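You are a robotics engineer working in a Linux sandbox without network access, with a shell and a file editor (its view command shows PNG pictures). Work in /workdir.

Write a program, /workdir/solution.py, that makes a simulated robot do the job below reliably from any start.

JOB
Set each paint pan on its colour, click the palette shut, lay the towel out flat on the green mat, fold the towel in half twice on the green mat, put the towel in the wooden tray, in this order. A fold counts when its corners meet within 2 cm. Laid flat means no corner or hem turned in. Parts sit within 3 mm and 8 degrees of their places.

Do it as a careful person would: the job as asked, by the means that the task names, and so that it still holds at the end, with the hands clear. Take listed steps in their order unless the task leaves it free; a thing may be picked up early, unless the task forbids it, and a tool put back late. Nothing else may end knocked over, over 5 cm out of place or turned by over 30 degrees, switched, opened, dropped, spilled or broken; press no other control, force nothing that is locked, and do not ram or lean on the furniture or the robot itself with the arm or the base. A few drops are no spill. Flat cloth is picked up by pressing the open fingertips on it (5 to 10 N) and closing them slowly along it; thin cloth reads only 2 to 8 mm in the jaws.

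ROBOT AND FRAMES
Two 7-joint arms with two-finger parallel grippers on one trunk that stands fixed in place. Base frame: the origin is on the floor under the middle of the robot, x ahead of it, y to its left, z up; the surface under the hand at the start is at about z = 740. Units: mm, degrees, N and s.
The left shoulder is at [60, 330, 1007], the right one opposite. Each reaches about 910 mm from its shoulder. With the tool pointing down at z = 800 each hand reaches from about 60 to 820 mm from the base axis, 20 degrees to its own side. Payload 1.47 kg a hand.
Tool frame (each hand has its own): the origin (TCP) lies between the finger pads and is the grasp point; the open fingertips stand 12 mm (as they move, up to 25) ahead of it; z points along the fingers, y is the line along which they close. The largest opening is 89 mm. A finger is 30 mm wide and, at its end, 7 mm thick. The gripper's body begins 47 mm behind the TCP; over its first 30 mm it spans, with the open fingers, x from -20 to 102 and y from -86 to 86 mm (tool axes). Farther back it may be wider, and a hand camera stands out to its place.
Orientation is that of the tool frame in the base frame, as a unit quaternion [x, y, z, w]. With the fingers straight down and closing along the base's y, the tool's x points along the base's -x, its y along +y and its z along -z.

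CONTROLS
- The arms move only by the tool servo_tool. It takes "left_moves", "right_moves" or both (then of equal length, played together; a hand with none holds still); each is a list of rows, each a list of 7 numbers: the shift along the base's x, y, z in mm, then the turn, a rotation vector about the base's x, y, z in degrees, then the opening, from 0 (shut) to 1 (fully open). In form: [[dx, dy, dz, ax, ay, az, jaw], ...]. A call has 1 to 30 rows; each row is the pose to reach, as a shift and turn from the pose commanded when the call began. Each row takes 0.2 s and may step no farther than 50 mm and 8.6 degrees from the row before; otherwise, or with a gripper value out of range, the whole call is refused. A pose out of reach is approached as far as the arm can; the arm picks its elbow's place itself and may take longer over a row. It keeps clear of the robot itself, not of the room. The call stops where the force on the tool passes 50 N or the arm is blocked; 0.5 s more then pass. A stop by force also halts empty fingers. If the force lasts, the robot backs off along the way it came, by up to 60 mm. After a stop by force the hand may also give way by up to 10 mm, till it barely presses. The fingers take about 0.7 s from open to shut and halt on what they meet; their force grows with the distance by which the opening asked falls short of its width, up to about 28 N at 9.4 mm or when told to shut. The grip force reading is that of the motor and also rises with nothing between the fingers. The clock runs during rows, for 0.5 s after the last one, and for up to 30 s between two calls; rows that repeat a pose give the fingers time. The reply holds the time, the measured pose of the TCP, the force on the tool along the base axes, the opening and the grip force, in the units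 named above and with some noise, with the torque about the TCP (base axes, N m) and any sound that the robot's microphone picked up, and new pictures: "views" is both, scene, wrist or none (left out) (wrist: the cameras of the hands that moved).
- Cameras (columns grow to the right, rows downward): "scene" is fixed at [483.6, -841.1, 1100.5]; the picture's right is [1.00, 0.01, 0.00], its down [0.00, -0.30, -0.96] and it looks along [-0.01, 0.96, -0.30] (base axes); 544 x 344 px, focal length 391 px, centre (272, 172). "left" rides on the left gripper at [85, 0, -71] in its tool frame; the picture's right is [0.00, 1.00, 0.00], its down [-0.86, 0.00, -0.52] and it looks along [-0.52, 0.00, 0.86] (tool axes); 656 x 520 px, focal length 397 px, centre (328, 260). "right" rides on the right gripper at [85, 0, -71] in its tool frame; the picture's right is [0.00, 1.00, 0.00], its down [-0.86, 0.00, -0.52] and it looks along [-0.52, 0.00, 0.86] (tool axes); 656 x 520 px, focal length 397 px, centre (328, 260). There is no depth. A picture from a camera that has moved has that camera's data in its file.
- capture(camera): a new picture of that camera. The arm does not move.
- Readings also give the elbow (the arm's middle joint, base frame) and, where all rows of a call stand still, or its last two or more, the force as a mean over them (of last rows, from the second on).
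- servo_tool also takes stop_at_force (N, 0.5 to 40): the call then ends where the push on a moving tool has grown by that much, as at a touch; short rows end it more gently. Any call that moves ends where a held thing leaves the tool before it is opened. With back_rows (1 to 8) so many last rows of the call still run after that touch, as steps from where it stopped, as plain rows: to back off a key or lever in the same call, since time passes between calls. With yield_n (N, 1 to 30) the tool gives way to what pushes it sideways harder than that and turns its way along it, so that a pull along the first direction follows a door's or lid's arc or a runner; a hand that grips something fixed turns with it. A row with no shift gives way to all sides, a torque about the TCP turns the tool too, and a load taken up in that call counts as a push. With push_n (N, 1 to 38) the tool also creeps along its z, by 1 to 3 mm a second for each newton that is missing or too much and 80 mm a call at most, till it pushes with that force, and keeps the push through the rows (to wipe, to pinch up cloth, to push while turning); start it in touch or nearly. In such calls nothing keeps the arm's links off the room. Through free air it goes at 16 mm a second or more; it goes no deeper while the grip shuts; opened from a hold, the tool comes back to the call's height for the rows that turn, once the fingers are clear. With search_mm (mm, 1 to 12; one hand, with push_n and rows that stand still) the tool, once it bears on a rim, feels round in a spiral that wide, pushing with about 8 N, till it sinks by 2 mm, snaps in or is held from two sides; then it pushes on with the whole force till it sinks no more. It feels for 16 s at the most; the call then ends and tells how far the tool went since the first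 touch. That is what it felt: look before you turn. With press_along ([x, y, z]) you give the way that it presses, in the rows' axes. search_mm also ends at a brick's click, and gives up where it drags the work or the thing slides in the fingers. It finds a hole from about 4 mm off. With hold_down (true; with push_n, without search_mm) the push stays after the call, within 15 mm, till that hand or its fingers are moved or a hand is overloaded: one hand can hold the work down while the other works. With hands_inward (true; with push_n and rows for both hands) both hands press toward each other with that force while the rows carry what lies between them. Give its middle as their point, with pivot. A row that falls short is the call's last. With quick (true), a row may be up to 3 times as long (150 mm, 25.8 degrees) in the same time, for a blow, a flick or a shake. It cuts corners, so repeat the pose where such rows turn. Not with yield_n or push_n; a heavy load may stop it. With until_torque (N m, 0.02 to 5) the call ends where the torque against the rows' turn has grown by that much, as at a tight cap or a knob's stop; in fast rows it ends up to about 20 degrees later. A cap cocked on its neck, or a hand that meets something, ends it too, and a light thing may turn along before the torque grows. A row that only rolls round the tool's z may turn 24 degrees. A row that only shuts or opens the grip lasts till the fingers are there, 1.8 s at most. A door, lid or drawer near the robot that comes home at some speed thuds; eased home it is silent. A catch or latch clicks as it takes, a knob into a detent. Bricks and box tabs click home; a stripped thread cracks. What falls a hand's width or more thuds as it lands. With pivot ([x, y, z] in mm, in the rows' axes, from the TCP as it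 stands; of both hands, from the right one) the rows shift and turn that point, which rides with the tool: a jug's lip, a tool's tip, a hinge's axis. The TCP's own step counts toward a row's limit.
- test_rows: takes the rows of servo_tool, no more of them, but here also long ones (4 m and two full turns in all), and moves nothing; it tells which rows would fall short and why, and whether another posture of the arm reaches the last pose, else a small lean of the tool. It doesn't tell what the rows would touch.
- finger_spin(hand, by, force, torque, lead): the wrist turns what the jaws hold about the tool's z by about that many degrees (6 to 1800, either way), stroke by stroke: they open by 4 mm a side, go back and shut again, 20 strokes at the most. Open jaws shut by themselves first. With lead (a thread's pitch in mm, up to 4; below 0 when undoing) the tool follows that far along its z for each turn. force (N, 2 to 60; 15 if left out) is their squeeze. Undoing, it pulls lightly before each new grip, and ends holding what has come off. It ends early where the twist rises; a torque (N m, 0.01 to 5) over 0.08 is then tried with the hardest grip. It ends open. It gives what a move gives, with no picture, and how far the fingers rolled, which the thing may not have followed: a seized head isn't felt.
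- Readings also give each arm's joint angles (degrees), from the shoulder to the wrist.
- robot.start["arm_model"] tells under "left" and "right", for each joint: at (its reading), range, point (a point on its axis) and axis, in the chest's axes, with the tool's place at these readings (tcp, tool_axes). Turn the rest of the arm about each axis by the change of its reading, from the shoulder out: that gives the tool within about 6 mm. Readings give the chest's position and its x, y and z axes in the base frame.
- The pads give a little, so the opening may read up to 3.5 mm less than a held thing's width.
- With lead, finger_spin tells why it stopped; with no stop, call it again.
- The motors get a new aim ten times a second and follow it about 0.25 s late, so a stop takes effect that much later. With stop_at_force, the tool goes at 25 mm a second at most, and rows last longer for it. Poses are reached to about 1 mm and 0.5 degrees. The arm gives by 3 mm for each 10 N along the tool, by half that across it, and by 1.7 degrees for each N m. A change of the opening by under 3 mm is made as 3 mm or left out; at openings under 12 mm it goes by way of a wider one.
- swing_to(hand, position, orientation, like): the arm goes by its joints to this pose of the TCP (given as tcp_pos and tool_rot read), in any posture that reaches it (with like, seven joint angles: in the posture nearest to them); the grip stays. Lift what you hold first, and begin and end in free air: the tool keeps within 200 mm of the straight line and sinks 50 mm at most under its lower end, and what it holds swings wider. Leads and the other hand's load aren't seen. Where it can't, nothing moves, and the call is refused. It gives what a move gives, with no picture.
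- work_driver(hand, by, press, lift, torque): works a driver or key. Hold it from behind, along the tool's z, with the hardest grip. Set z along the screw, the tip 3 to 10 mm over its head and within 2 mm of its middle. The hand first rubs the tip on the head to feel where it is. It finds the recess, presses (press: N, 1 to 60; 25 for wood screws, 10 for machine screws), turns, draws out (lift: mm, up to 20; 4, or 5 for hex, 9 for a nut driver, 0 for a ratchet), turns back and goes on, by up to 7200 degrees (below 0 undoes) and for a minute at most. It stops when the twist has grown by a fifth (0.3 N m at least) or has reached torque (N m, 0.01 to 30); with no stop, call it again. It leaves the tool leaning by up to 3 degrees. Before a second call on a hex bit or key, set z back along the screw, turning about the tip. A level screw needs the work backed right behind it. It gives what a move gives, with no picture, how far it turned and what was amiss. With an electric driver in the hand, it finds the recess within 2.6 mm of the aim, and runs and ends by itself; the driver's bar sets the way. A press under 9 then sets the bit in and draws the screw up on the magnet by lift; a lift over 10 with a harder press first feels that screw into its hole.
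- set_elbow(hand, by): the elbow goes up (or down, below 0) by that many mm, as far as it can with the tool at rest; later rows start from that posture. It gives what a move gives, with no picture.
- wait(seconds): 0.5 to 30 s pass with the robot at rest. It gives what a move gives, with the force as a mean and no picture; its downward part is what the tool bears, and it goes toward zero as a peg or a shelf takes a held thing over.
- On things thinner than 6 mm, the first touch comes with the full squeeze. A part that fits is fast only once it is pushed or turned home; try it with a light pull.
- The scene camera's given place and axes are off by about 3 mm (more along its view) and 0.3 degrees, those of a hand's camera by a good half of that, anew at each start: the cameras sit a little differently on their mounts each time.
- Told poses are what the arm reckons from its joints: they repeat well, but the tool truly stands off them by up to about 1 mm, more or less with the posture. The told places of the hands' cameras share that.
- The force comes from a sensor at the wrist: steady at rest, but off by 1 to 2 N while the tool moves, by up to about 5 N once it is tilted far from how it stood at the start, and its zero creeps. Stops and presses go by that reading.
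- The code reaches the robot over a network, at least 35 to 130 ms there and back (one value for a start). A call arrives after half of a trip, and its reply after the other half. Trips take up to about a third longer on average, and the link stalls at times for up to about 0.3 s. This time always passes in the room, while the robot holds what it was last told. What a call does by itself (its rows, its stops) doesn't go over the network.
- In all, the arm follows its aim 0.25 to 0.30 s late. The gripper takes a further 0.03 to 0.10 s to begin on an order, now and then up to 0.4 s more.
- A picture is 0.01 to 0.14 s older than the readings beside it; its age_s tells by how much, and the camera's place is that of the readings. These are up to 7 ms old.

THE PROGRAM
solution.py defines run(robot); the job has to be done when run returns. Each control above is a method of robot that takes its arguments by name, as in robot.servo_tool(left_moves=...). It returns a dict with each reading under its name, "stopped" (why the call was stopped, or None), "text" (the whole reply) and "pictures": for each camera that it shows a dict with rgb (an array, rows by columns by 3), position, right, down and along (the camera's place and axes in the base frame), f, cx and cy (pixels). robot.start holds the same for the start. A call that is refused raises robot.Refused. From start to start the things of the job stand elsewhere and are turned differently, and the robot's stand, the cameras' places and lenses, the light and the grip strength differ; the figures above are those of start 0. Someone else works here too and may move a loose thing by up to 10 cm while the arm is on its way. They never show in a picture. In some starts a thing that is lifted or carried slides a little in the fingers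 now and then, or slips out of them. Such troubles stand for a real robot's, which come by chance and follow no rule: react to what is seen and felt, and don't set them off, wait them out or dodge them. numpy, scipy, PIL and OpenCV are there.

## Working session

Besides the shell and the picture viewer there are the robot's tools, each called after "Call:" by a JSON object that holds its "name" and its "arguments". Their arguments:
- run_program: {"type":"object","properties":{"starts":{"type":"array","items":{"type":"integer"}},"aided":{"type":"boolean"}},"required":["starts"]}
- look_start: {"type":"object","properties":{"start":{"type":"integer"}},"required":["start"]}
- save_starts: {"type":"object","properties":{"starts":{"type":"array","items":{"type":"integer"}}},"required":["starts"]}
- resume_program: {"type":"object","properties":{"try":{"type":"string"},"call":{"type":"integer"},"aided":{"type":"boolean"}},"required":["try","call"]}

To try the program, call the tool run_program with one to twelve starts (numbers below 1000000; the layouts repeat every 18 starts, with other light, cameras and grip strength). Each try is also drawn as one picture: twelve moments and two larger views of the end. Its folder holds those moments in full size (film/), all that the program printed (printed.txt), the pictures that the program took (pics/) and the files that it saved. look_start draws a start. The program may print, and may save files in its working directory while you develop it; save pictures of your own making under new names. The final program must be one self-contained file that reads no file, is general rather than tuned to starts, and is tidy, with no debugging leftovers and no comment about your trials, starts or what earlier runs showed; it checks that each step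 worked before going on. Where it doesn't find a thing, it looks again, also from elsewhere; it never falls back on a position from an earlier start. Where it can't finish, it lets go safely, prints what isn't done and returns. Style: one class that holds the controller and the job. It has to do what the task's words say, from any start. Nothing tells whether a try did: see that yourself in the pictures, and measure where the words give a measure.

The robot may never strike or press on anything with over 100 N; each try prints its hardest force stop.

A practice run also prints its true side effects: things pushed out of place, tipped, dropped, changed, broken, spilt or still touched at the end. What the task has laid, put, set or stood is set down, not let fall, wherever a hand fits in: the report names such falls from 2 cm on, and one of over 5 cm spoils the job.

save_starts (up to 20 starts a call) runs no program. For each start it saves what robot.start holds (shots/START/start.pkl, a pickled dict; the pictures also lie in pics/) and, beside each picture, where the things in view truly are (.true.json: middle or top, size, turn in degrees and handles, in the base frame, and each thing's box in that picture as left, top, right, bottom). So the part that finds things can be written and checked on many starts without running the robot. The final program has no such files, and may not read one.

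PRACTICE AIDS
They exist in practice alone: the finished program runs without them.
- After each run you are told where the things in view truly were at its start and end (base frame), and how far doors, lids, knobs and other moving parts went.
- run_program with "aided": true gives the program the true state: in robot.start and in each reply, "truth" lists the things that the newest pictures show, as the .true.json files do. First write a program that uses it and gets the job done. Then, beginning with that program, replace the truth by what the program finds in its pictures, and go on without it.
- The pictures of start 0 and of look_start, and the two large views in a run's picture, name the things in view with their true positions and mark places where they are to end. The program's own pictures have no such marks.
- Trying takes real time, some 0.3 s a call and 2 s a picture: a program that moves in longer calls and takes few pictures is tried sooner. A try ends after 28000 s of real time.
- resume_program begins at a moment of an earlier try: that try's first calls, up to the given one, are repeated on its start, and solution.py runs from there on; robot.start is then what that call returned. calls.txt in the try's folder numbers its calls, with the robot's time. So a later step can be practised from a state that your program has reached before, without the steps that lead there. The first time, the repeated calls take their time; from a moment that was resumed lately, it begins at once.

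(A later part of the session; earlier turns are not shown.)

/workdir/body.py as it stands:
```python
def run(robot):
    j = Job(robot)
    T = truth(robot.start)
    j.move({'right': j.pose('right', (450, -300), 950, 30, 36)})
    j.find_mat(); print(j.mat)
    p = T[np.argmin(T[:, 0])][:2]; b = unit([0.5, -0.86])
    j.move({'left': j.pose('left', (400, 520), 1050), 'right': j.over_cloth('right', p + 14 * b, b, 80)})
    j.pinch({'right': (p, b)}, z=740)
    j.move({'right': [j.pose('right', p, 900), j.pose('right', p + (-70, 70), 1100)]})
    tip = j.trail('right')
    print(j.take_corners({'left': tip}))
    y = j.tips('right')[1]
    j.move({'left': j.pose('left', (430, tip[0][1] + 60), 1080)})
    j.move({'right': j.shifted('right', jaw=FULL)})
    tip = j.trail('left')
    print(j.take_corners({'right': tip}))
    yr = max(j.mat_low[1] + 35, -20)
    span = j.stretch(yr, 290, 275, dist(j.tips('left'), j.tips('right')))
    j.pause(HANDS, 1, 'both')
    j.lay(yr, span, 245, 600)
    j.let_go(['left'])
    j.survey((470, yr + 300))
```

Call:
{"name": "run_program", "arguments": {"starts": [0,17], "aided": true}}

```text
start 0: the program ran to its end; ended at 64 s after 28 calls; force stops 0; side effects: paint towel is still touched; picture: runs/007_start0/film.png
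truly, at the start (base frame, mm): pocket palette middle [465.0, -110.0, 745.0], turned -90.0 degrees; paint pan middle [521.0, -86.0, 747.0], turned -2.0 degrees; paint pan middle [461.0, -230.0, 747.0], turned 122.0 degrees; paint pan middle [640.0, -126.0, 747.0], turned -105.0 degrees; paint pan middle [531.0, -196.0, 747.0], turned -78.0 degrees; paint pan middle [614.0, -45.0, 747.0], turned 100.0 degrees; paint pan middle [585.0, -139.0, 747.0], turned -96.0 degrees; paint pan middle [679.0, -187.0, 747.0], turned -143.0 degrees; palette lid middle [585.0, -259.0, 750.0], turned -178.0 degrees; towel middle [754.0, -119.0, 758.0], its own corners [[761.0, -69.0, 754.0], [821.0, -216.0, 741.0], [757.0, -147.0, 772.0], [662.0, -9.0, 741.0]], 26% lying open; green mat top [490.0, 305.0, 742.0], turned 90.0 degrees; cloth tray top [318.0, -150.0, 745.0], turned -90.0 degrees; wooden tray middle [318.0, -150.0, 752.0], turned -90.0 degrees
truly, at the end (base frame, mm): pocket palette middle [465.0, -110.0, 745.0], turned -90.0 degrees; paint pan middle [521.0, -86.0, 747.0], turned -2.0 degrees; paint pan middle [461.0, -230.0, 747.0], turned 122.0 degrees; paint pan middle [640.0, -126.0, 747.0], turned -105.0 degrees; paint pan middle [531.0, -196.0, 747.0], turned -78.0 degrees; paint pan middle [613.0, -43.0, 747.0], turned 99.0 degrees; paint pan middle [585.0, -139.0, 747.0], turned -96.0 degrees; paint pan middle [679.0, -187.0, 747.0], turned -143.0 degrees; palette lid middle [585.0, -259.0, 750.0], turned -178.0 degrees; towel middle [568.0, 257.0, 747.0], its own corners [[436.0, 175.0, 743.0], [638.0, 469.0, 743.0], [412.0, 347.0, 745.0], [604.0, 40.0, 755.0]], 54% lying open; green mat top [490.0, 305.0, 742.0], turned 90.0 degrees; cloth tray top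 [318.0, -150.0, 745.0], turned -90.0 degrees; wooden tray middle [318.0, -150.0, 752.0], turned -90.0 degrees
-0.2] g11.8
[13 servo t=36.7 +1.5 real 4] r 431.6 -111.7 1015.4 30.3 -0.1 0.1 88.8 F[-0.1, 0.2, 0.2] g0.0
[14 servo t=39.2 +2.5 real 8] l 429.8 49 1295.9 4.6 6.4 -4.4 2.4 F[0.5, -0.1, -0.9] g11.7 r 372.4 -193.2 1060.5 0.1 37.6 47.1 88.8 F[0.0, -0.1, 0.4] g0.1
[15 servo t=40.3 +1.1 real 4] l 429.5 50.1 1296.1 4.6 6.4 -4.9 2.4 F[0.1, -0.2, -0.6] g11.6 r 372.5 -192.8 1060.5 0.3 37.5 46.9 88.8 F[0.1, -0.0, 0.5] g0.1
    TOWEL [[461, 113, 915], [449, 72, 1268], [446, 76, 1078], [454, -12, 836]] 0.15 1287.0
length 495.0
[16 servo t=43.5 +3.2 real 7] l 431.8 387.8 1126.4 4.5 0.2 0 2.4 F[0.1, -0.2, -0.2] g11.9
tip [411. 221.] [432. 388.] (array([0.52051343, 0.85385348]), np.float64(105.14129218301922))
[17 servo t=46.5 +3.0 real 8] r 416.6 230.2 836.3 -31.5 -0.1 -0.2 35.6 F[0.2, 0.5, 1.1] g0.1
    TOWEL [[459, 404, 743], [448, 412, 1098], [450, 412, 913], [412, 216, 746]] 0.22 1114.0
corner right [411. 221.] [409. 219.] (array([0.5452801 , 0.83825391]), np.float64(101.74598673039212))
[18 servo t=49.2 +2.7 real 7] r 424.2 244.5 767.9 -31.3 0.2 0.3 2.8 F[-0.9, -1.1, 4.1] g8.9
True
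[19 servo t=51.8 +2.6 real 11] l 290.2 430.5 1040.9 4.5 0.2 0 2.4 F[-0.3, 0.0, -0.1] g12.0 r 289.6 42.9 1041.5 -31.3 -0.1 0 2.8 F[-0.5, -0.7, 0.5] g9.1
stretch 387.6669023220107 -0.37
[20 servo t=53.1 +1.3 real 4] l 290.4 448.3 1040.9 4.5 0.2 0 2.4 F[-0.0, 0.0, -0.2] g11.5 r 289.8 43 1041.5 -31.3 -0.1 0 2.8 F[-0.2, 0.0, -0.0] g9.3
stretch 405.6669023220107 -0.005000000000000001
[21 servo t=54.3 +1.2 real 5] l 290.2 466.4 1040.7 4.5 0.1 0 2.4 F[-0.1, -0.4, -0.2] g11.8 r 289.8 43.1 1041.5 -31.3 -0.1 0 2.8 F[-0.2, 0.6, -0.0] g9.2
stretch 423.6669023220107 0.495
[22 servo t=55.5 +1.2 real 4] l 290.1 476.1 1040.6 4.5 0.2 0 2.4 F[0.2, -1.0, -0.0] g11.9 r 289.8 43.2 1041.5 -31.3 -0.1 0.1 2.8 F[-0.2, 1.1, -0.1] g8.6
stretch 433.6669023220107 1.03
[23 servo t=56.4 +0.9 real 4] l 290 476.1 1040.6 4.5 0.2 0 2.4 F[0.1, -1.2, -0.1] g12.3 r 289.8 43.2 1041.5 -31.3 -0.1 0.1 2.8 F[-0.2, 1.1, -0.1] g9.4
    TOWEL [[343, 186, 815], [315, 498, 1008], [256, 362, 846], [294, 40, 1022]] 0.34 1029.0
[24 servo t=60.0 +3.6 real 13] l 600.5 476.4 773.9 4.4 0.1 0 2.4 F[-0.1, -1.2, 0.3] g11.5 r 599.6 43.1 773.9 -31.3 -0.1 0 2.8 F[-0.3, 1.2, 0.3] g9.4
[25 servo t=61.8 +1.8 real 6] l 599.7 476.4 844.1 4.5 0.2 0 44 F[0.2, -0.1, 0.3] g0.1
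[26 servo t=64.2 +2.4 real 8] l 368.2 342.3 1108.9 -0.1 28.4 0.1 88.4 F[-0.7, -0.7, -0.5] g0.1
    TOWEL [[436, 175, 743], [638, 469, 743], [412, 347, 745], [604, 40, 755]] 0.54 767.0

start 17: the program ran to its end; ended at 68 s after 28 calls; force stops 0; side effects: paint towel is still touched; picture: runs/007_start17/film.png
truly, at the start (base frame, mm): pocket palette middle [465.0, -10.0, 745.0], turned -90.0 degrees; paint pan middle [554.0, 90.0, 747.0], turned 70.0 degrees; paint pan middle [619.0, 84.0, 747.0], turned -86.0 degrees; paint pan middle [592.0, -210.0, 747.0], turned -66.0 degrees; paint pan middle [634.0, -33.0, 747.0], turned 32.0 degrees; paint pan middle [531.0, 22.0, 747.0], turned 47.0 degrees; paint pan middle [610.0, 27.0, 747.0], turned -96.0 degrees; paint pan middle [581.0, -72.0, 747.0], turned -79.0 degrees; palette lid middle [562.0, -146.0, 750.0], turned 2.0 degrees; towel middle [758.0, 4.0, 759.0], its own corners [[744.0, 9.0, 741.0], [821.0, -92.0, 742.0], [775.0, -38.0, 787.0], [681.0, 112.0, 743.0]], 26% lying open; green mat top [490.0, 405.0, 742.0], turned 90.0 degrees; cloth tray top [318.0, -50.0, 745.0], turned -90.0 degrees; wooden tray middle [318.0, -50.0, 752.0], turned -90.0 degrees
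truly, at the end (base frame, mm): pocket palette middle [465.0, -10.0, 745.0], turned -90.0 degrees; paint pan middle [554.0, 90.0, 747.0], turned 70.0 degrees; paint pan middle [619.0, 84.0, 747.0], turned -86.0 degrees; paint pan middle [592.0, -210.0, 747.0], turned -66.0 degrees; paint pan middle [634.0, -33.0, 747.0], turned 32.0 degrees; paint pan middle [531.0, 22.0, 747.0], turned 47.0 degrees; paint pan middle [609.0, 27.0, 747.0], turned -94.0 degrees; paint pan middle [581.0, -72.0, 747.0], turned -79.0 degrees; palette lid middle [562.0, -146.0, 750.0], turned 2.0 degrees; towel middle [549.0, 361.0, 747.0], its own corners [[490.0, 297.0, 743.0], [626.0, 589.0, 743.0], [381.0, 440.0, 743.0], [599.0, 133.0, 743.0]], 56% lying open; green mat top [490.0, 405.0, 742.0], turned 90.0 degrees; cloth tray top [318.0, -50.0, 745.0], turned -90.0 degrees; wooden tray middle [318.0, -50.0, 752.0], turned -90.0 degrees
 430.5 286.8 1103.7 4.7 0.2 0 2 F[0.1, 0.0, -0.2] g28.2
[13 servo t=38.7 +1.5 real 4] r 431.9 -11.6 1042 30.4 -0.1 -0 88.9 F[0.0, 0.2, 0.2] g0.2
[14 servo t=41.2 +2.5 real 7] l 432.7 147.8 1296.7 4.7 0.1 0 2 F[0.1, -0.2, -0.5] g28.0 r 372.6 -93 1060 0.1 37.9 46.9 88.9 F[0.0, -0.1, 0.1] g0.0
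[15 servo t=42.2 +1.0 real 4] l 432.6 148 1296.7 4.7 0.2 0 2 F[-0.0, 0.1, -0.4] g27.8 r 372.6 -92.8 1060.9 0.3 37.9 46.9 88.9 F[-0.1, 0.0, 0.1] g0.1
    TOWEL [[511, 130, 903], [441, 149, 1271], [452, 185, 1053], [411, 58, 822]] 0.14 1286.0
length 495.0
[16 servo t=45.4 +3.2 real 7] l 431.9 487.7 1126.8 4.7 0.2 0 2 F[0.0, 0.2, -0.2] g27.6
tip [409. 295.] [432. 488.] (array([-0.05196963,  0.99864867]), np.float64(102.25528254828619))
[17 servo t=49.2 +3.8 real 10] r 405.1 305.5 837.1 2.9 7.9 0.2 36.1 F[-0.2, 0.3, 0.2] g0.0
    TOWEL [[524, 455, 743], [441, 489, 1101], [474, 515, 882], [411, 294, 743]] 0.2 1116.0
corner right [409. 295.] [411. 295.] (array([-0.11643866,  0.99319789]), np.float64(101.40645618512941))
[18 servo t=52.7 +3.5 real 12] r 403.8 325.5 770.4 2.8 14.8 0.9 2.4 F[-0.2, -0.5, 3.1] g5.7
True
[19 servo t=55.4 +2.7 real 9] l 290.2 535.3 1041 4.7 0.2 0 2 F[-0.1, 0.1, -0.4] g27.4 r 289.7 142.5 1041 2.7 0.1 -0.2 2.4 F[-0.7, -0.4, 0.5] g5.3
stretch 392.40564495247406 -0.235
[20 servo t=56.6 +1.2 real 4] l 289.8 553.3 1041.5 4.7 0.2 0 2 F[0.2, 0.2, -0.3] g28.3 r 289.8 143 1040.9 2.9 0 -0.2 2.4 F[-0.0, 0.3, 0.0] g6.4
stretch 410.40564495247406 0.045
[21 servo t=57.9 +1.3 real 3] l 290.2 571 1041.5 4.7 0.2 0 2 F[0.1, 0.0, -0.2] g27.7 r 289.7 142.9 1040.9 2.7 0.1 -0.2 2.4 F[-0.0, 0.4, 0.1] g4.9
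stretch 428.40564495247406 0.195
[22 servo t=59.2 +1.3 real 3] l 289.8 588.6 1041.5 4.7 0.2 0 2 F[-0.0, -0.4, -0.3] g27.6 r 289.9 143.3 1040.9 2.7 0.1 -0.2 2.4 F[0.0, 1.0, 0.1] g6.7
stretch 446.40564495247406 0.7150000000000001
[23 servo t=60.0 +0.8 real 4] l 289.8 589.8 1041.4 4.7 0.2 0 2 F[-0.0, -0.8, -0.2] g28.2 r 289.9 143.3 1040.9 2.7 0.1 -0.2 2.4 F[0.0, 1.1, 0.0] g5.7
    TOWEL [[352, 294, 799], [298, 591, 1016], [245, 446, 832], [288, 137, 1005]] 0.38 1031.0
[24 servo t=63.8 +3.8 real 13] l 600.3 588.2 774 4.7 0.2 0 2 F[-0.1, -0.5, 0.0] g28.1 r 599.7 142.1 774.2 2.9 1.5 1.5 2.4 F[-0.3, 0.7, 0.6] g5.9
[25 servo t=65.6 +1.8 real 5] l 600.2 589.7 844.8 4.7 0.2 0 44 F[0.0, 0.0, -0.1] g0.1
[26 servo t=68.0 +2.4 real 9] l 368.7 442.3 1108.4 -0.1 28.6 0.1 88.4 F[-0.2, 0.3, 0.0] g0.0
    TOWEL [[490, 297, 743], [626, 589, 743], [381, 440, 743], [599, 133, 743]] 0.56 768.0
```

```bash
cd /workdir; for r in runs/007*; do echo $r; cut -c1-230 $r/printed.txt; done
```

```text
runs/007_start0
    TOWEL [[761, -69, 754], [821, -216, 741], [757, -147, 772], [662, -9, 741]] 0.26 798.0
[1 servo t=4.4 +4.4 real 4] r 450.1 -300.4 973.9 29.9 -0.1 0.1 36 F[0.2, 0.0, 0.5] g0.1
[2 servo t=9.2 +4.8 real 4] l 421.9 265.7 1150 -15.8 31.2 -0.2 88.8 F[-0.6, -0.5, -0.8] g0.0
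[3 servo t=10.3 +1.1 real 2] l 419.6 279.4 1163.5 0 34.2 -0.1 88.8 F[-0.8, -0.5, -0.7] g0.0
    TOWEL [[761, -69, 754], [821, -216, 741], [757, -147, 772], [662, -9, 741]] 0.26 798.0
[[192.         603.99987793]
 [192.           8.        ]
 [787.99987793   8.        ]
 [787.99987793 603.99987793]]
[4 servo t=13.4 +3.1 real 3] l 400.1 520.3 1061.8 -0.2 0.3 -0.1 88.8 F[-0.1, 0.0, -0.3] g0.0 r 669 -21 847.6 30 -0.1 0.1 36 F[0.1, 0.0, 0.2] g0.0
[5 servo t=16.3 +2.9 real 7] r 677.1 -34.1 767 30.1 0.4 0.1 2.4 F[-0.7, 0.2, 3.9] g28.1
[6 servo t=18.7 +2.4 real 10] r 587.7 57.7 1123.1 29.9 9.7 7 2.4 F[0.2, -0.2, -0.8] g28.3
[7 servo t=21.8 +3.1 real 8] l 372.7 468.5 1060.3 0.3 38 -46.6 88.8 F[-0.5, 0.1, -1.9] g0.0 r 424.8 216.2 1291.7 30 19.4 29.1 2.4 F[0.2, 0.0, 0.1] g27.7
[8 servo t=23.6 +1.8 real 6] l 372.7 468.5 1060.3 0.3 38 -46.6 88.8 F[-0.5, 0.2, -2.0] g0.1 r 424.9 216.1 1291.7 30 19.4 29.1 2.4 F[0.3, -0.1, -0.1] g28.1
    TOWEL [[453, 238, 1055], [434, 159, 868], [414, 248, 940], [452, 238, 1264]] 0.12 1299.0
length 384.0275550071972
[9 servo t=27.3 +3.7 real 11] r 431.4 -111.7 1015.4 30.3 -0.1 0.1 2.4 F[0.0, -0.4, 0.4] g27.9
tip [409. 148.] [ 432. -112.] (array([ 0.07997017, -0.99679726]), np.float64(154.14686754927038))
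[10 servo t=30.1 +2.8 real 8] l 410.3 136.8 835.7 4.4 -0 0.2 36.4 F[0.3, 0.1, 0.1] g0.0
    TOWEL [[482, -36, 763], [450, 122, 743], [430, -14, 741], [445, -98, 973]] 0.34 1010.0
corner left [409. 148.] [439. 153.] (array([-0.16384054, -0.98648684]), np.float64(145.03613125138764))
[11 servo t=33.0 +2.9 real 8] l 443.1 122.5 768.1 4.5 0.3 0 2.4 F[-0.8, 1.1, 5.4] g11.9
True
[12 servo t=35.2 +2.2 real 8] l 429.7 208 1103.6 4.6 0.2 0 2.4 F[0.0, -0.3, -0.2] g11.8
[13 servo t=36.7 +1.5 real 4] r 431.6 -111.7 1015.4 30.3 -0.1 0.1 88.8 F[-0.1, 0.2, 0.2] g0.0
[14 servo t=39.2 +2.5 real 8] l 429.8 49 1295.9 4.6 6.4 -4.4 2.4 F[0.5, -0.1, -0.9] g11.7 r 372.4 -193.2 1060.5 0.1 37.6 47.1 88.8 F[0.0, -0.1, 0.4] g0.1
[15 servo t=40.3 +1.1 real 4] l 429.5 50.1 1296.1 4.6 6.4 -4.9 2.4 F[0.1, -0.2, -0.6] g11.6 r 372.5 -192.8 1060.5 0.3 37.5 46.9 88.8 F[0.1, -0.0, 0.5] g0.1
    TOWEL [[461, 113, 915], [449, 72, 1268], [446, 76, 1078], [454, -12, 836]] 0.15 1287.0
length 495.0
[16 servo t=43.5 +3.2 real 7] l 431.8 387.8 1126.4 4.5 0.2 0 2.4 F[0.1, -0.2, -0.2] g11.9
tip [411. 221.] [432. 388.] (array([0.52051343, 0.85385348]), np.float64(105.14129218301922))
[17 servo t=46.5 +3.0 real 8] r 416.6 230.2 836.3 -31.5 -0.1 -0.2 35.6 F[0.2, 0.5, 1.1] g0.1
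    TOWEL [[459, 404, 743], [448, 412, 1098], [450, 412, 913], [412, 216, 746]] 0.22 1114.0
corner right [411. 221.] [409. 219.] (array([0.5452801 , 0.83825391]), np.float64(101.74598673039212))
[18 servo t=49.2 +2.7 real 7] r 424.2 244.5 767.9 -31.3 0.2 0.3 2.8 F[-0.9, -1.1, 4.1] g8.9
True
[19 servo t=51.8 +2.6 real 11] l 290.2 430.5 1040.9 4.5 0.2 0 2.4 F[-0.3, 0.0, -0.1] g12.0 r 289.6 42.9 1041.5 -31.3 -0.1 0 2.8 F[-0.5, -0.7, 0.5] g9.1
stretch 387.6669023220107 -0.37
[20 servo t=53.1 +1.3 real 4] l 290.4 448.3 1040.9 4.5 0.2 0 2.4 F[-0.0, 0.0, -0.2] g11.5 r 289.8 43 1041.5 -31.3 -0.1 0 2.8 F[-0.2, 0.0, -0.0] g9.3
stretch 405.6669023220107 -0.005000000000000001
[21 servo t=54.3 +1.2 real 5] l 290.2 466.4 1040.7 4.5 0.1 0 2.4 F[-0.1, -0.4, -0.2] g11.8 r 289.8 43.1 1041.5 -31.3 -0.1 0 2.8 F[-0.2, 0.6, -0.0] g9.2
stretch 423.6669023220107 0.495
[22 servo t=55.5 +1.2 real 4] l 290.1 476.1 1040.6 4.5 0.2 0 2.4 F[0.2, -1.0, -0.0] g11.9 r 289.8 43.2 1041.5 -31.3 -0.1 0.1 2.8 F[-0.2, 1.1, -0.1] g8.6
stretch 433.6669023220107 1.03
[23 servo t=56.4 +0.9 real 4] l 290 476.1 1040.6 4.5 0.2 0 2.4 F[0.1, -1.2, -0.1] g12.3 r 289.8 43.2 1041.5 -31.3 -0.1 0.1 2.8 F[-0.2, 1.1, -0.1] g9.4
    TOWEL [[343, 186, 815], [315, 498, 1008], [256, 362, 846], [294, 40, 1022]] 0.34 1029.0
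[24 servo t=60.0 +3.6 real 13] l 600.5 476.4 773.9 4.4 0.1 0 2.4 F[-0.1, -1.2, 0.3] g11.5 r 599.6 43.1 773.9 -31.3 -0.1 0 2.8 F[-0.3, 1.2, 0.3] g9.4
[25 servo t=61.8 +1.8 real 6] l 599.7 476.4 844.1 4.5 0.2 0 44 F[0.2, -0.1, 0.3] g0.1
[26 servo t=64.2 +2.4 real 8] l 368.2 342.3 1108.9 -0.1 28.4 0.1 88.4 F[-0.7, -0.7, -0.5] g0.1
    TOWEL [[436, 175, 743], [638, 469, 743], [412, 347, 745], [604, 40, 755]] 0.54 767.0
runs/007_start17
    TOWEL [[744, 9, 741], [821, -92, 742], [775, -38, 787], [681, 112, 743]] 0.26 799.0
[1 servo t=4.4 +4.4 real 5] r 450.1 -300.2 974.3 30 -0.1 0.3 35.6 F[0.1, 0.2, 0.0] g0.2
[2 servo t=9.4 +5.0 real 4] l 421 279.5 1148.9 -15.4 31.3 -0 88.9 F[0.3, 0.2, 0.4] g0.1
[3 servo t=10.5 +1.1 real 2] l 419.6 280.4 1163.6 -0.1 34 -0 88.9 F[-0.1, 0.3, -0.1] g0.1
    TOWEL [[744, 9, 741], [821, -92, 742], [775, -38, 787], [681, 112, 743]] 0.26 799.0
[[192. 108.]
 [786. 108.]
 [786. 702.]
 [192. 702.]]
[4 servo t=14.0 +3.5 real 3] l 400.6 519 1062 -0.2 -0.1 0.2 88.9 F[0.0, -0.1, 0.1] g0.1 r 684.1 97.7 845.2 30.2 10.5 6 35.6 F[0.0, -0.1, 0.0] g0.1
[5 servo t=16.9 +2.9 real 7] r 693 84.2 769 30.3 9.6 5.6 2 F[-0.9, -0.2, 3.7] g28.2
[6 servo t=20.2 +3.3 real 12] r 603 175 1120.5 30.1 20.4 18.8 2 F[-0.1, -0.1, 0.0] g27.7
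[7 servo t=22.6 +2.4 real 7] l 372.1 568.4 1060.6 -0 37.9 -46.7 88.9 F[-0.5, 0.5, 0.0] g0.0 r 422.8 312.5 1286.9 30.5 24 42.8 2 F[-0.6, 0.4, -0.4] g28.3
[8 servo t=24.4 +1.8 real 7] l 372.3 568.4 1060.6 0 37.9 -46.6 88.9 F[0.0, 0.2, -0.0] g0.0 r 423.1 312.9 1287.4 30.5 23.8 42.9 2 F[-0.0, -0.0, -0.1] g27.6
    TOWEL [[449, 332, 1028], [427, 280, 859], [394, 314, 949], [432, 375, 1268]] 0.14 1289.0
length 410.430224642614
[9 servo t=28.0 +3.6 real 12] r 431.7 -12.4 1041.6 30.4 -0.1 -0 2 F[-0.1, -0.1, -0.1] g27.6
tip [407. 227.] [432. -12.] (array([ 0.08144693, -0.99667768]), np.float64(125.11700592930866))
[10 servo t=31.4 +3.4 real 9] l 407.8 218.5 836.7 4.4 -0.1 -0 36.1 F[-0.1, -0.1, -0.2] g0.0
    TOWEL [[469, 34, 758], [416, 211, 743], [439, 68, 741], [415, 30, 999]] 0.28 1025.0
corner left [407. 227.] [407. 224.] (array([ 0.05663041, -0.99839521]), np.float64(121.4387583556293))
[11 servo t=34.1 +2.7 real 7] l 409.9 196.3 768.3 4.8 0.3 0 2 F[-0.7, 1.2, 5.7] g27.8
True
[12 servo t=37.2 +3.1 real 9] l 430.5 286.8 1103.7 4.7 0.2 0 2 F[0.1, 0.0, -0.2] g28.2
[13 servo t=38.7 +1.5 real 4] r 431.9 -11.6 1042 30.4 -0.1 -0 88.9 F[0.0, 0.2, 0.2] g0.2
[14 servo t=41.2 +2.5 real 7] l 432.7 147.8 1296.7 4.7 0.1 0 2 F[0.1, -0.2, -0.5] g28.0 r 372.6 -93 1060 0.1 37.9 46.9 88.9 F[0.0, -0.1, 0.1] g0.0
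[15 servo t=42.2 +1.0 real 4] l 432.6 148 1296.7 4.7 0.2 0 2 F[-0.0, 0.1, -0.4] g27.8 r 372.6 -92.8 1060.9 0.3 37.9 46.9 88.9 F[-0.1, 0.0, 0.1] g0.1
    TOWEL [[511, 130, 903], [441, 149, 1271], [452, 185, 1053], [411, 58, 822]] 0.14 1286.0
length 495.0
[16 servo t=45.4 +3.2 real 7] l 431.9 487.7 1126.8 4.7 0.2 0 2 F[0.0, 0.2, -0.2] g27.6
tip [409. 295.] [432. 488.] (array([-0.05196963,  0.99864867]), np.float64(102.25528254828619))
[17 servo t=49.2 +3.8 real 10] r 405.1 305.5 837.1 2.9 7.9 0.2 36.1 F[-0.2, 0.3, 0.2] g0.0
    TOWEL [[524, 455, 743], [441, 489, 1101], [474, 515, 882], [411, 294, 743]] 0.2 1116.0
corner right [409. 295.] [411. 295.] (array([-0.11643866,  0.99319789]), np.float64(101.40645618512941))
[18 servo t=52.7 +3.5 real 12] r 403.8 325.5 770.4 2.8 14.8 0.9 2.4 F[-0.2, -0.5, 3.1] g5.7
True
[19 servo t=55.4 +2.7 real 9] l 290.2 535.3 1041 4.7 0.2 0 2 F[-0.1, 0.1, -0.4] g27.4 r 289.7 142.5 1041 2.7 0.1 -0.2 2.4 F[-0.7, -0.4, 0.5] g5.3
stretch 392.40564495247406 -0.235
[20 servo t=56.6 +1.2 real 4] l 289.8 553.3 1041.5 4.7 0.2 0 2 F[0.2, 0.2, -0.3] g28.3 r 289.8 143 1040.9 2.9 0 -0.2 2.4 F[-0.0, 0.3, 0.0] g6.4
stretch 410.40564495247406 0.045
[21 servo t=57.9 +1.3 real 3] l 290.2 571 1041.5 4.7 0.2 0 2 F[0.1, 0.0, -0.2] g27.7 r 289.7 142.9 1040.9 2.7 0.1 -0.2 2.4 F[-0.0, 0.4, 0.1] g4.9
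stretch 428.40564495247406 0.195
[22 servo t=59.2 +1.3 real 3] l 289.8 588.6 1041.5 4.7 0.2 0 2 F[-0.0, -0.4, -0.3] g27.6 r 289.9 143.3 1040.9 2.7 0.1 -0.2 2.4 F[0.0, 1.0, 0.1] g6.7
stretch 446.40564495247406 0.7150000000000001
[23 servo t=60.0 +0.8 real 4] l 289.8 589.8 1041.4 4.7 0.2 0 2 F[-0.0, -0.8, -0.2] g28.2 r 289.9 143.3 1040.9 2.7 0.1 -0.2 2.4 F[0.0, 1.1, 0.0] g5.7
    TOWEL [[352, 294, 799], [298, 591, 1016], [245, 446, 832], [288, 137, 1005]] 0.38 1031.0
[24 servo t=63.8 +3.8 real 13] l 600.3 588.2 774 4.7 0.2 0 2 F[-0.1, -0.5, 0.0] g28.1 r 599.7 142.1 774.2 2.9 1.5 1.5 2.4 F[-0.3, 0.7, 0.6] g5.9
[25 servo t=65.6 +1.8 real 5] l 600.2 589.7 844.8 4.7 0.2 0 44 F[0.0, 0.0, -0.1] g0.1
[26 servo t=68.0 +2.4 real 9] l 368.7 442.3 1108.4 -0.1 28.6 0.1 88.4 F[-0.2, 0.3, 0.0] g0.0
    TOWEL [[490, 297, 743], [626, 589, 743], [381, 440, 743], [599, 133, 743]] 0.56 768.0
```

```bash
cd /workdir && ls && cat mk.sh && cat p0_head.py p1_ctl.py
```

```text
__pycache__
base.py
body.py
dev.py
mk.sh
p0_head.py
p1_ctl.py
p3_towel.py
pics
runs
shots
solution.py
start0
tmp
#!/bin/bash
cd /workdir; cat p0_head.py p1_ctl.py $(ls p2_*.py 2>/dev/null) p3_towel.py $(ls p4_*.py 2>/dev/null) dev.py body.py > solution.py; python3 -m py_compile solution.py; date
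"""Fill and shut a paint palette, then spread, fold and put away a towel."""
import cv2
import numpy as np
from scipy import ndimage, optimize
from scipy.spatial.transform import Rotation as Rot

HANDS = ('left', 'right')
OTHER = {'left': 'right', 'right': 'left'}
SIDE = {'left': 1.0, 'right': -1.0}
SHOULDER = {'left': np.array([60.0, 330.0, 1007.0]), 'right': np.array([60.0, -330.0, 1007.0])}
FULL = 88.8                                      # largest opening of the jaws
EYE = np.array([85.0, 0.0, -71.0])               # hand camera in the tool frame
GAZE = np.array([-0.515, 0.0, 0.857])            # and the way it looks
TOWEL = (400.0, 300.0)


class Unfinished(Exception):
    """A step of the job could not be done."""


def vec(*values):
    return np.array(values, float)


def unit(v):
    v = np.asarray(v, float)
    return v / max(np.linalg.norm(v), 1e-9)


def dist(a, b):
    return float(np.linalg.norm(np.asarray(a, float) - b))


def heading(v):
    return float(np.degrees(np.arctan2(v[1], v[0])))


def way(deg):
    return vec(np.cos(np.radians(deg)), np.sin(np.radians(deg)))


def wrap(deg, period=360.0):
    return (deg + period / 2) % period - period / 2


def disc(radius):
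    return cv2.getStructuringElement(cv2.MORPH_ELLIPSE, (2 * radius + 1, 2 * radius + 1))


def opened(mask, radius):
    return cv2.morphologyEx(mask.astype(np.uint8), cv2.MORPH_OPEN, disc(radius)) > 0


def closed(mask, radius):
    return cv2.morphologyEx(mask.astype(np.uint8), cv2.MORPH_CLOSE, disc(radius)) > 0


def grown(mask, radius):
    return cv2.dilate(mask.astype(np.uint8), disc(radius)) > 0


def largest(mask):
    labels, count = ndimage.label(mask)
    if count == 0:
        return mask
    return labels == 1 + np.argmax(np.bincount(labels.ravel())[1:])


def axes(pose):
    """Tool axes of a pose [x, y, z, yaw of the camera's side, lean along x, lean along y, opening]."""
    lean = Rot.from_rotvec([pose[5], -pose[4], 0], degrees=True)
    return (lean * Rot.from_euler('z', pose[3], degrees=True)).as_matrix() @ np.diag([1.0, -1.0, -1.0])


def ahead(opening):
    """How far the fingertips stand ahead of the TCP; they swing on a link as they close."""
    return np.sqrt(55.0 ** 2 - (opening / 2 - 8.9) ** 2) - 30.0


def project(pic, points):
    d = np.asarray(points, float) - pic['position']
    depth = np.maximum(d @ pic['along'], 1.0)
    return np.stack([pic['cx'] + pic['f'] * (d @ pic['right']) / depth,
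                     pic['cy'] + pic['f'] * (d @ pic['down']) / depth], -1)


def on_plane(pic, pixels, z):
    px = np.asarray(pixels, float)
    ray = (pic['along'] + (px[..., :1] - pic['cx']) / pic['f'] * pic['right']
           + (px[..., 1:] - pic['cy']) / pic['f'] * pic['down'])
    return (pic['position'] + ray * (z - pic['position'][2]) / ray[..., 2:])[..., :2]


def plan_view(pic, low, high, z, cell=1.0):
    """The picture as it falls on the level plane z: colours, where it is valid, and each cell's place."""
    x, y = np.meshgrid(np.arange(low[0], high[0], cell), np.arange(low[1], high[1], cell), indexing='ij')
    px = project(pic, np.dstack([x, y, np.full_like(x, z)])).astype(np.float32) - 0.5
    rgb = cv2.remap(pic['rgb'].astype(np.float32), px, None, cv2.INTER_LINEAR)
    seen = cv2.remap(pic['clear'].astype(np.uint8), px, None, cv2.INTER_NEAREST) > 0
    return rgb, seen, np.dstack([x, y])


def chroma(rgb):
    """Log ratios of green to red and of green to blue, which shade leaves alone."""
    log = np.log(np.asarray(rgb, np.float32) + 6.0)
    return np.stack([log[..., 1] - log[..., 0], log[..., 1] - log[..., 2]], -1)


class Job:
    def __init__(self, robot):
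        self.robot = robot
        self.state = robot.start
        self.cmd = {hand: self.measured(hand) for hand in HANDS}
        for pose in self.cmd.values():
            pose[6] *= pose[6] > 12
        self.table = 740.0
        self.mat = None

    # ------------------------------------------------------------------ moving

    def measured(self, hand):
        frame = Rot.from_quat(self.state[hand + '_tool_rot']).as_matrix()
        place = np.array(self.state[hand + '_tcp_pos'], float)
        lean = unit(frame[:2, 2]) * np.degrees(np.arccos(np.clip(-frame[2, 2], -1, 1)))
        side = Rot.from_rotvec([lean[1], -lean[0], 0], degrees=True).inv().apply(frame[:, 0])
        guess = heading(place - SHOULDER[hand]) + SIDE[hand] * self.state[hand + '_joint angles'][6]
        return vec(*place, guess + wrap(heading(side) - guess), *lean, self.opening(hand))

    def opening(self, hand):
        return float(self.state[hand + '_opening'])

    def force(self, hand):
        return np.array(self.state.get(hand + '_mean force', self.state[hand + '_wrist_force']), float)

    def tips(self, hand):
        pose = self.cmd[hand]
        return pose[:3] + axes(pose)[:, 2] * ahead(pose[6])

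    @staticmethod
    def reaches(hand, pose):
        along = axes(pose)[:, 2]
        wrist = pose[:3] - 247 * along - SHOULDER[hand]
        return np.linalg.norm(wrist - 76 * unit(wrist - along * (wrist @ along))) < 634

    @staticmethod
    def easy_yaw(hand, xy, yaw):
        """Of the two turns that close along the same line, the one farther from the wrist's stops."""
        out = heading(np.asarray(xy[:2]) - SHOULDER[hand][:2])
        return out + wrap(yaw - out, 180)

    def pose(self, hand, xy, z, yaw=None, jaw=None, lean=(0, 0), give=None):
        """The pose with the fingertips at xy, z. Where reach is short, the tool leans along give."""
        yaw = self.cmd[hand][3] if yaw is None else yaw
        jaw = self.cmd[hand][6] if jaw is None else jaw
        out = unit(np.asarray(xy[:2]) - SHOULDER[hand][:2])
        give = out if give is None else unit(give) * np.sign(out @ give)
        pose = vec(0, 0, 0, yaw, *lean, jaw)
        for _ in range(80):
            pose[:3] = vec(xy[0], xy[1], z) - axes(pose)[:, 2] * ahead(jaw)
            if self.reaches(hand, pose):
                break
            pose[4:6] += give
        return pose

    def viewpoint(self, hand, eye, target, yaw=0.0, jaw=FULL, above=10.0):
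        """The pose whose camera, near eye, has target some degrees above the picture's middle."""
        gaze = Rot.from_euler('y', above, degrees=True).apply(GAZE)
        eye, pose = np.array(eye, float), vec(0, 0, 0, yaw, 0, 0, jaw)
        for _ in range(60):
            for _ in range(8):
                pose[4:6] += np.degrees(unit(target - eye) - axes(pose) @ gaze)[:2]
            pose[:3] = eye - axes(pose) @ EYE
            if self.reaches(hand, pose):
                break
            eye += 8 * unit(SHOULDER[hand] - eye)
        return pose

    def call(self, name, **args):
        self.state = getattr(self.robot, name)(**args)
        return self.state

    def move(self, ways, step=48.0, views=None, **options):
        """Take each hand through its list of poses; tells whether all of them got to the end."""
        ways = {hand: np.atleast_2d(np.array(poses, float)) for hand, poses in ways.items()}
        count = max(len(poses) for poses in ways.values())
        last = {hand: self.cmd[hand] for hand in ways}
        path = {hand: [] for hand in ways}
        for k, length in enumerate(np.broadcast_to(step, count)):
            goal = {hand: poses[min(k, len(poses) - 1)] for hand, poses in ways.items()}
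            rows = max(max(dist(goal[h][:3], last[h][:3]) / length, dist(goal[h][3:6], last[h][3:6]) / 8.0)
                       for h in ways)
            rows = max(1, int(np.ceil(rows - 1e-6)))
            for hand in ways:
                path[hand] += list(np.linspace(last[hand], goal[hand], rows + 1)[1:])
            last = goal
        while True:
            size = min(30, *(len(poses) for poses in path.values()))
            while any(dist(p[3:6], self.cmd[h][3:6]) > 170 for h in path for p in path[h][:size]):
                size -= 1
            part = {hand: poses[:size] for hand, poses in path.items()}
            path = {hand: poses[size:] for hand, poses in path.items()}
            final = not any(len(poses) for poses in path.values())
            if not self.play(part, **options, **({'views': views} if views and final else {})):
                return False
            if final:
                return True

    def play(self, part, **options):
        rows = {}
        for hand, poses in part.items():
            back = axes(self.cmd[hand]).T
            rows[hand + '_moves'] = [
                [float(v) for v in (*(p[:3] - self.cmd[hand][:3]),
                                    *Rot.from_matrix(axes(p) @ back).as_rotvec(degrees=True),
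                                    np.clip(p[6] / FULL, 0, 1))] for p in poses]
        reply = self.call('servo_tool', **rows, **options)
        whole = not reply['stopped'] and 'out of reach' not in reply['text']
        for hand, poses in part.items():
            self.cmd[hand] = poses[-1].copy()
            if not whole or 'push_n' in options:
                self.cmd[hand][:6] = self.measured(hand)[:6]
        return whole

    def shifted(self, hand, dx=0.0, dy=0.0, dz=0.0, jaw=None):
        pose = self.cmd[hand] + vec(dx, dy, dz, 0, 0, 0, 0)
        pose[6] = pose[6] if jaw is None else jaw
        return pose

    def pause(self, hands, rows=2, views=None):
        self.move({hand: [self.cmd[hand]] * rows for hand in hands}, views=views)

    # ------------------------------------------------------------------ seeing

    def picture(self, hand):
        """The hand camera's picture from where the hand is now, with its own fingers masked."""
        pictures = self.state.get('pictures') or {}
        pic = dict(pictures[hand] if hand in pictures else self.robot.capture(camera=hand)['pictures'][hand])
        for key in ('position', 'right', 'down', 'along'):
            pic[key] = np.array(pic[key], float)
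        pic['clear'] = self.finger_mask(pic, self.opening(hand))
        return pic

    @staticmethod
    def finger_mask(pic, opening):
        lens = dict(pic, position=EYE, right=vec(0, 1, 0), down=np.cross(GAZE, [0, 1, 0]), along=GAZE)
        clear = np.ones(pic['rgb'].shape[:2], np.uint8)
        half, end = opening / 2, ahead(opening)
        for sign in (-1, 1):
            for solid in ([(16, half - 1, end + 1), (16, half + 8, end + 1), (16, half - 1, end - 50), (16, half + 8, end - 50)],
                          [(16, half, end - 19), (16, half + 12, end - 19), (16, half, end - 50), (16, half + 13, end - 50)],
                          [(15, half + 2, end - 42), (15, half + 18, end - 44), (15, 14, -66), (15, 42, -66)]):
                points = [(s * x, sign * y, z) for x, y, z in solid for s in (-1, 1)]
                cv2.fillConvexPoly(clear, cv2.convexHull(project(lens, points).astype(np.int32)), 0)
        clear[[0, -1]] = 0
        clear[:, [0, -1]] = 0
        return clear > 0
```

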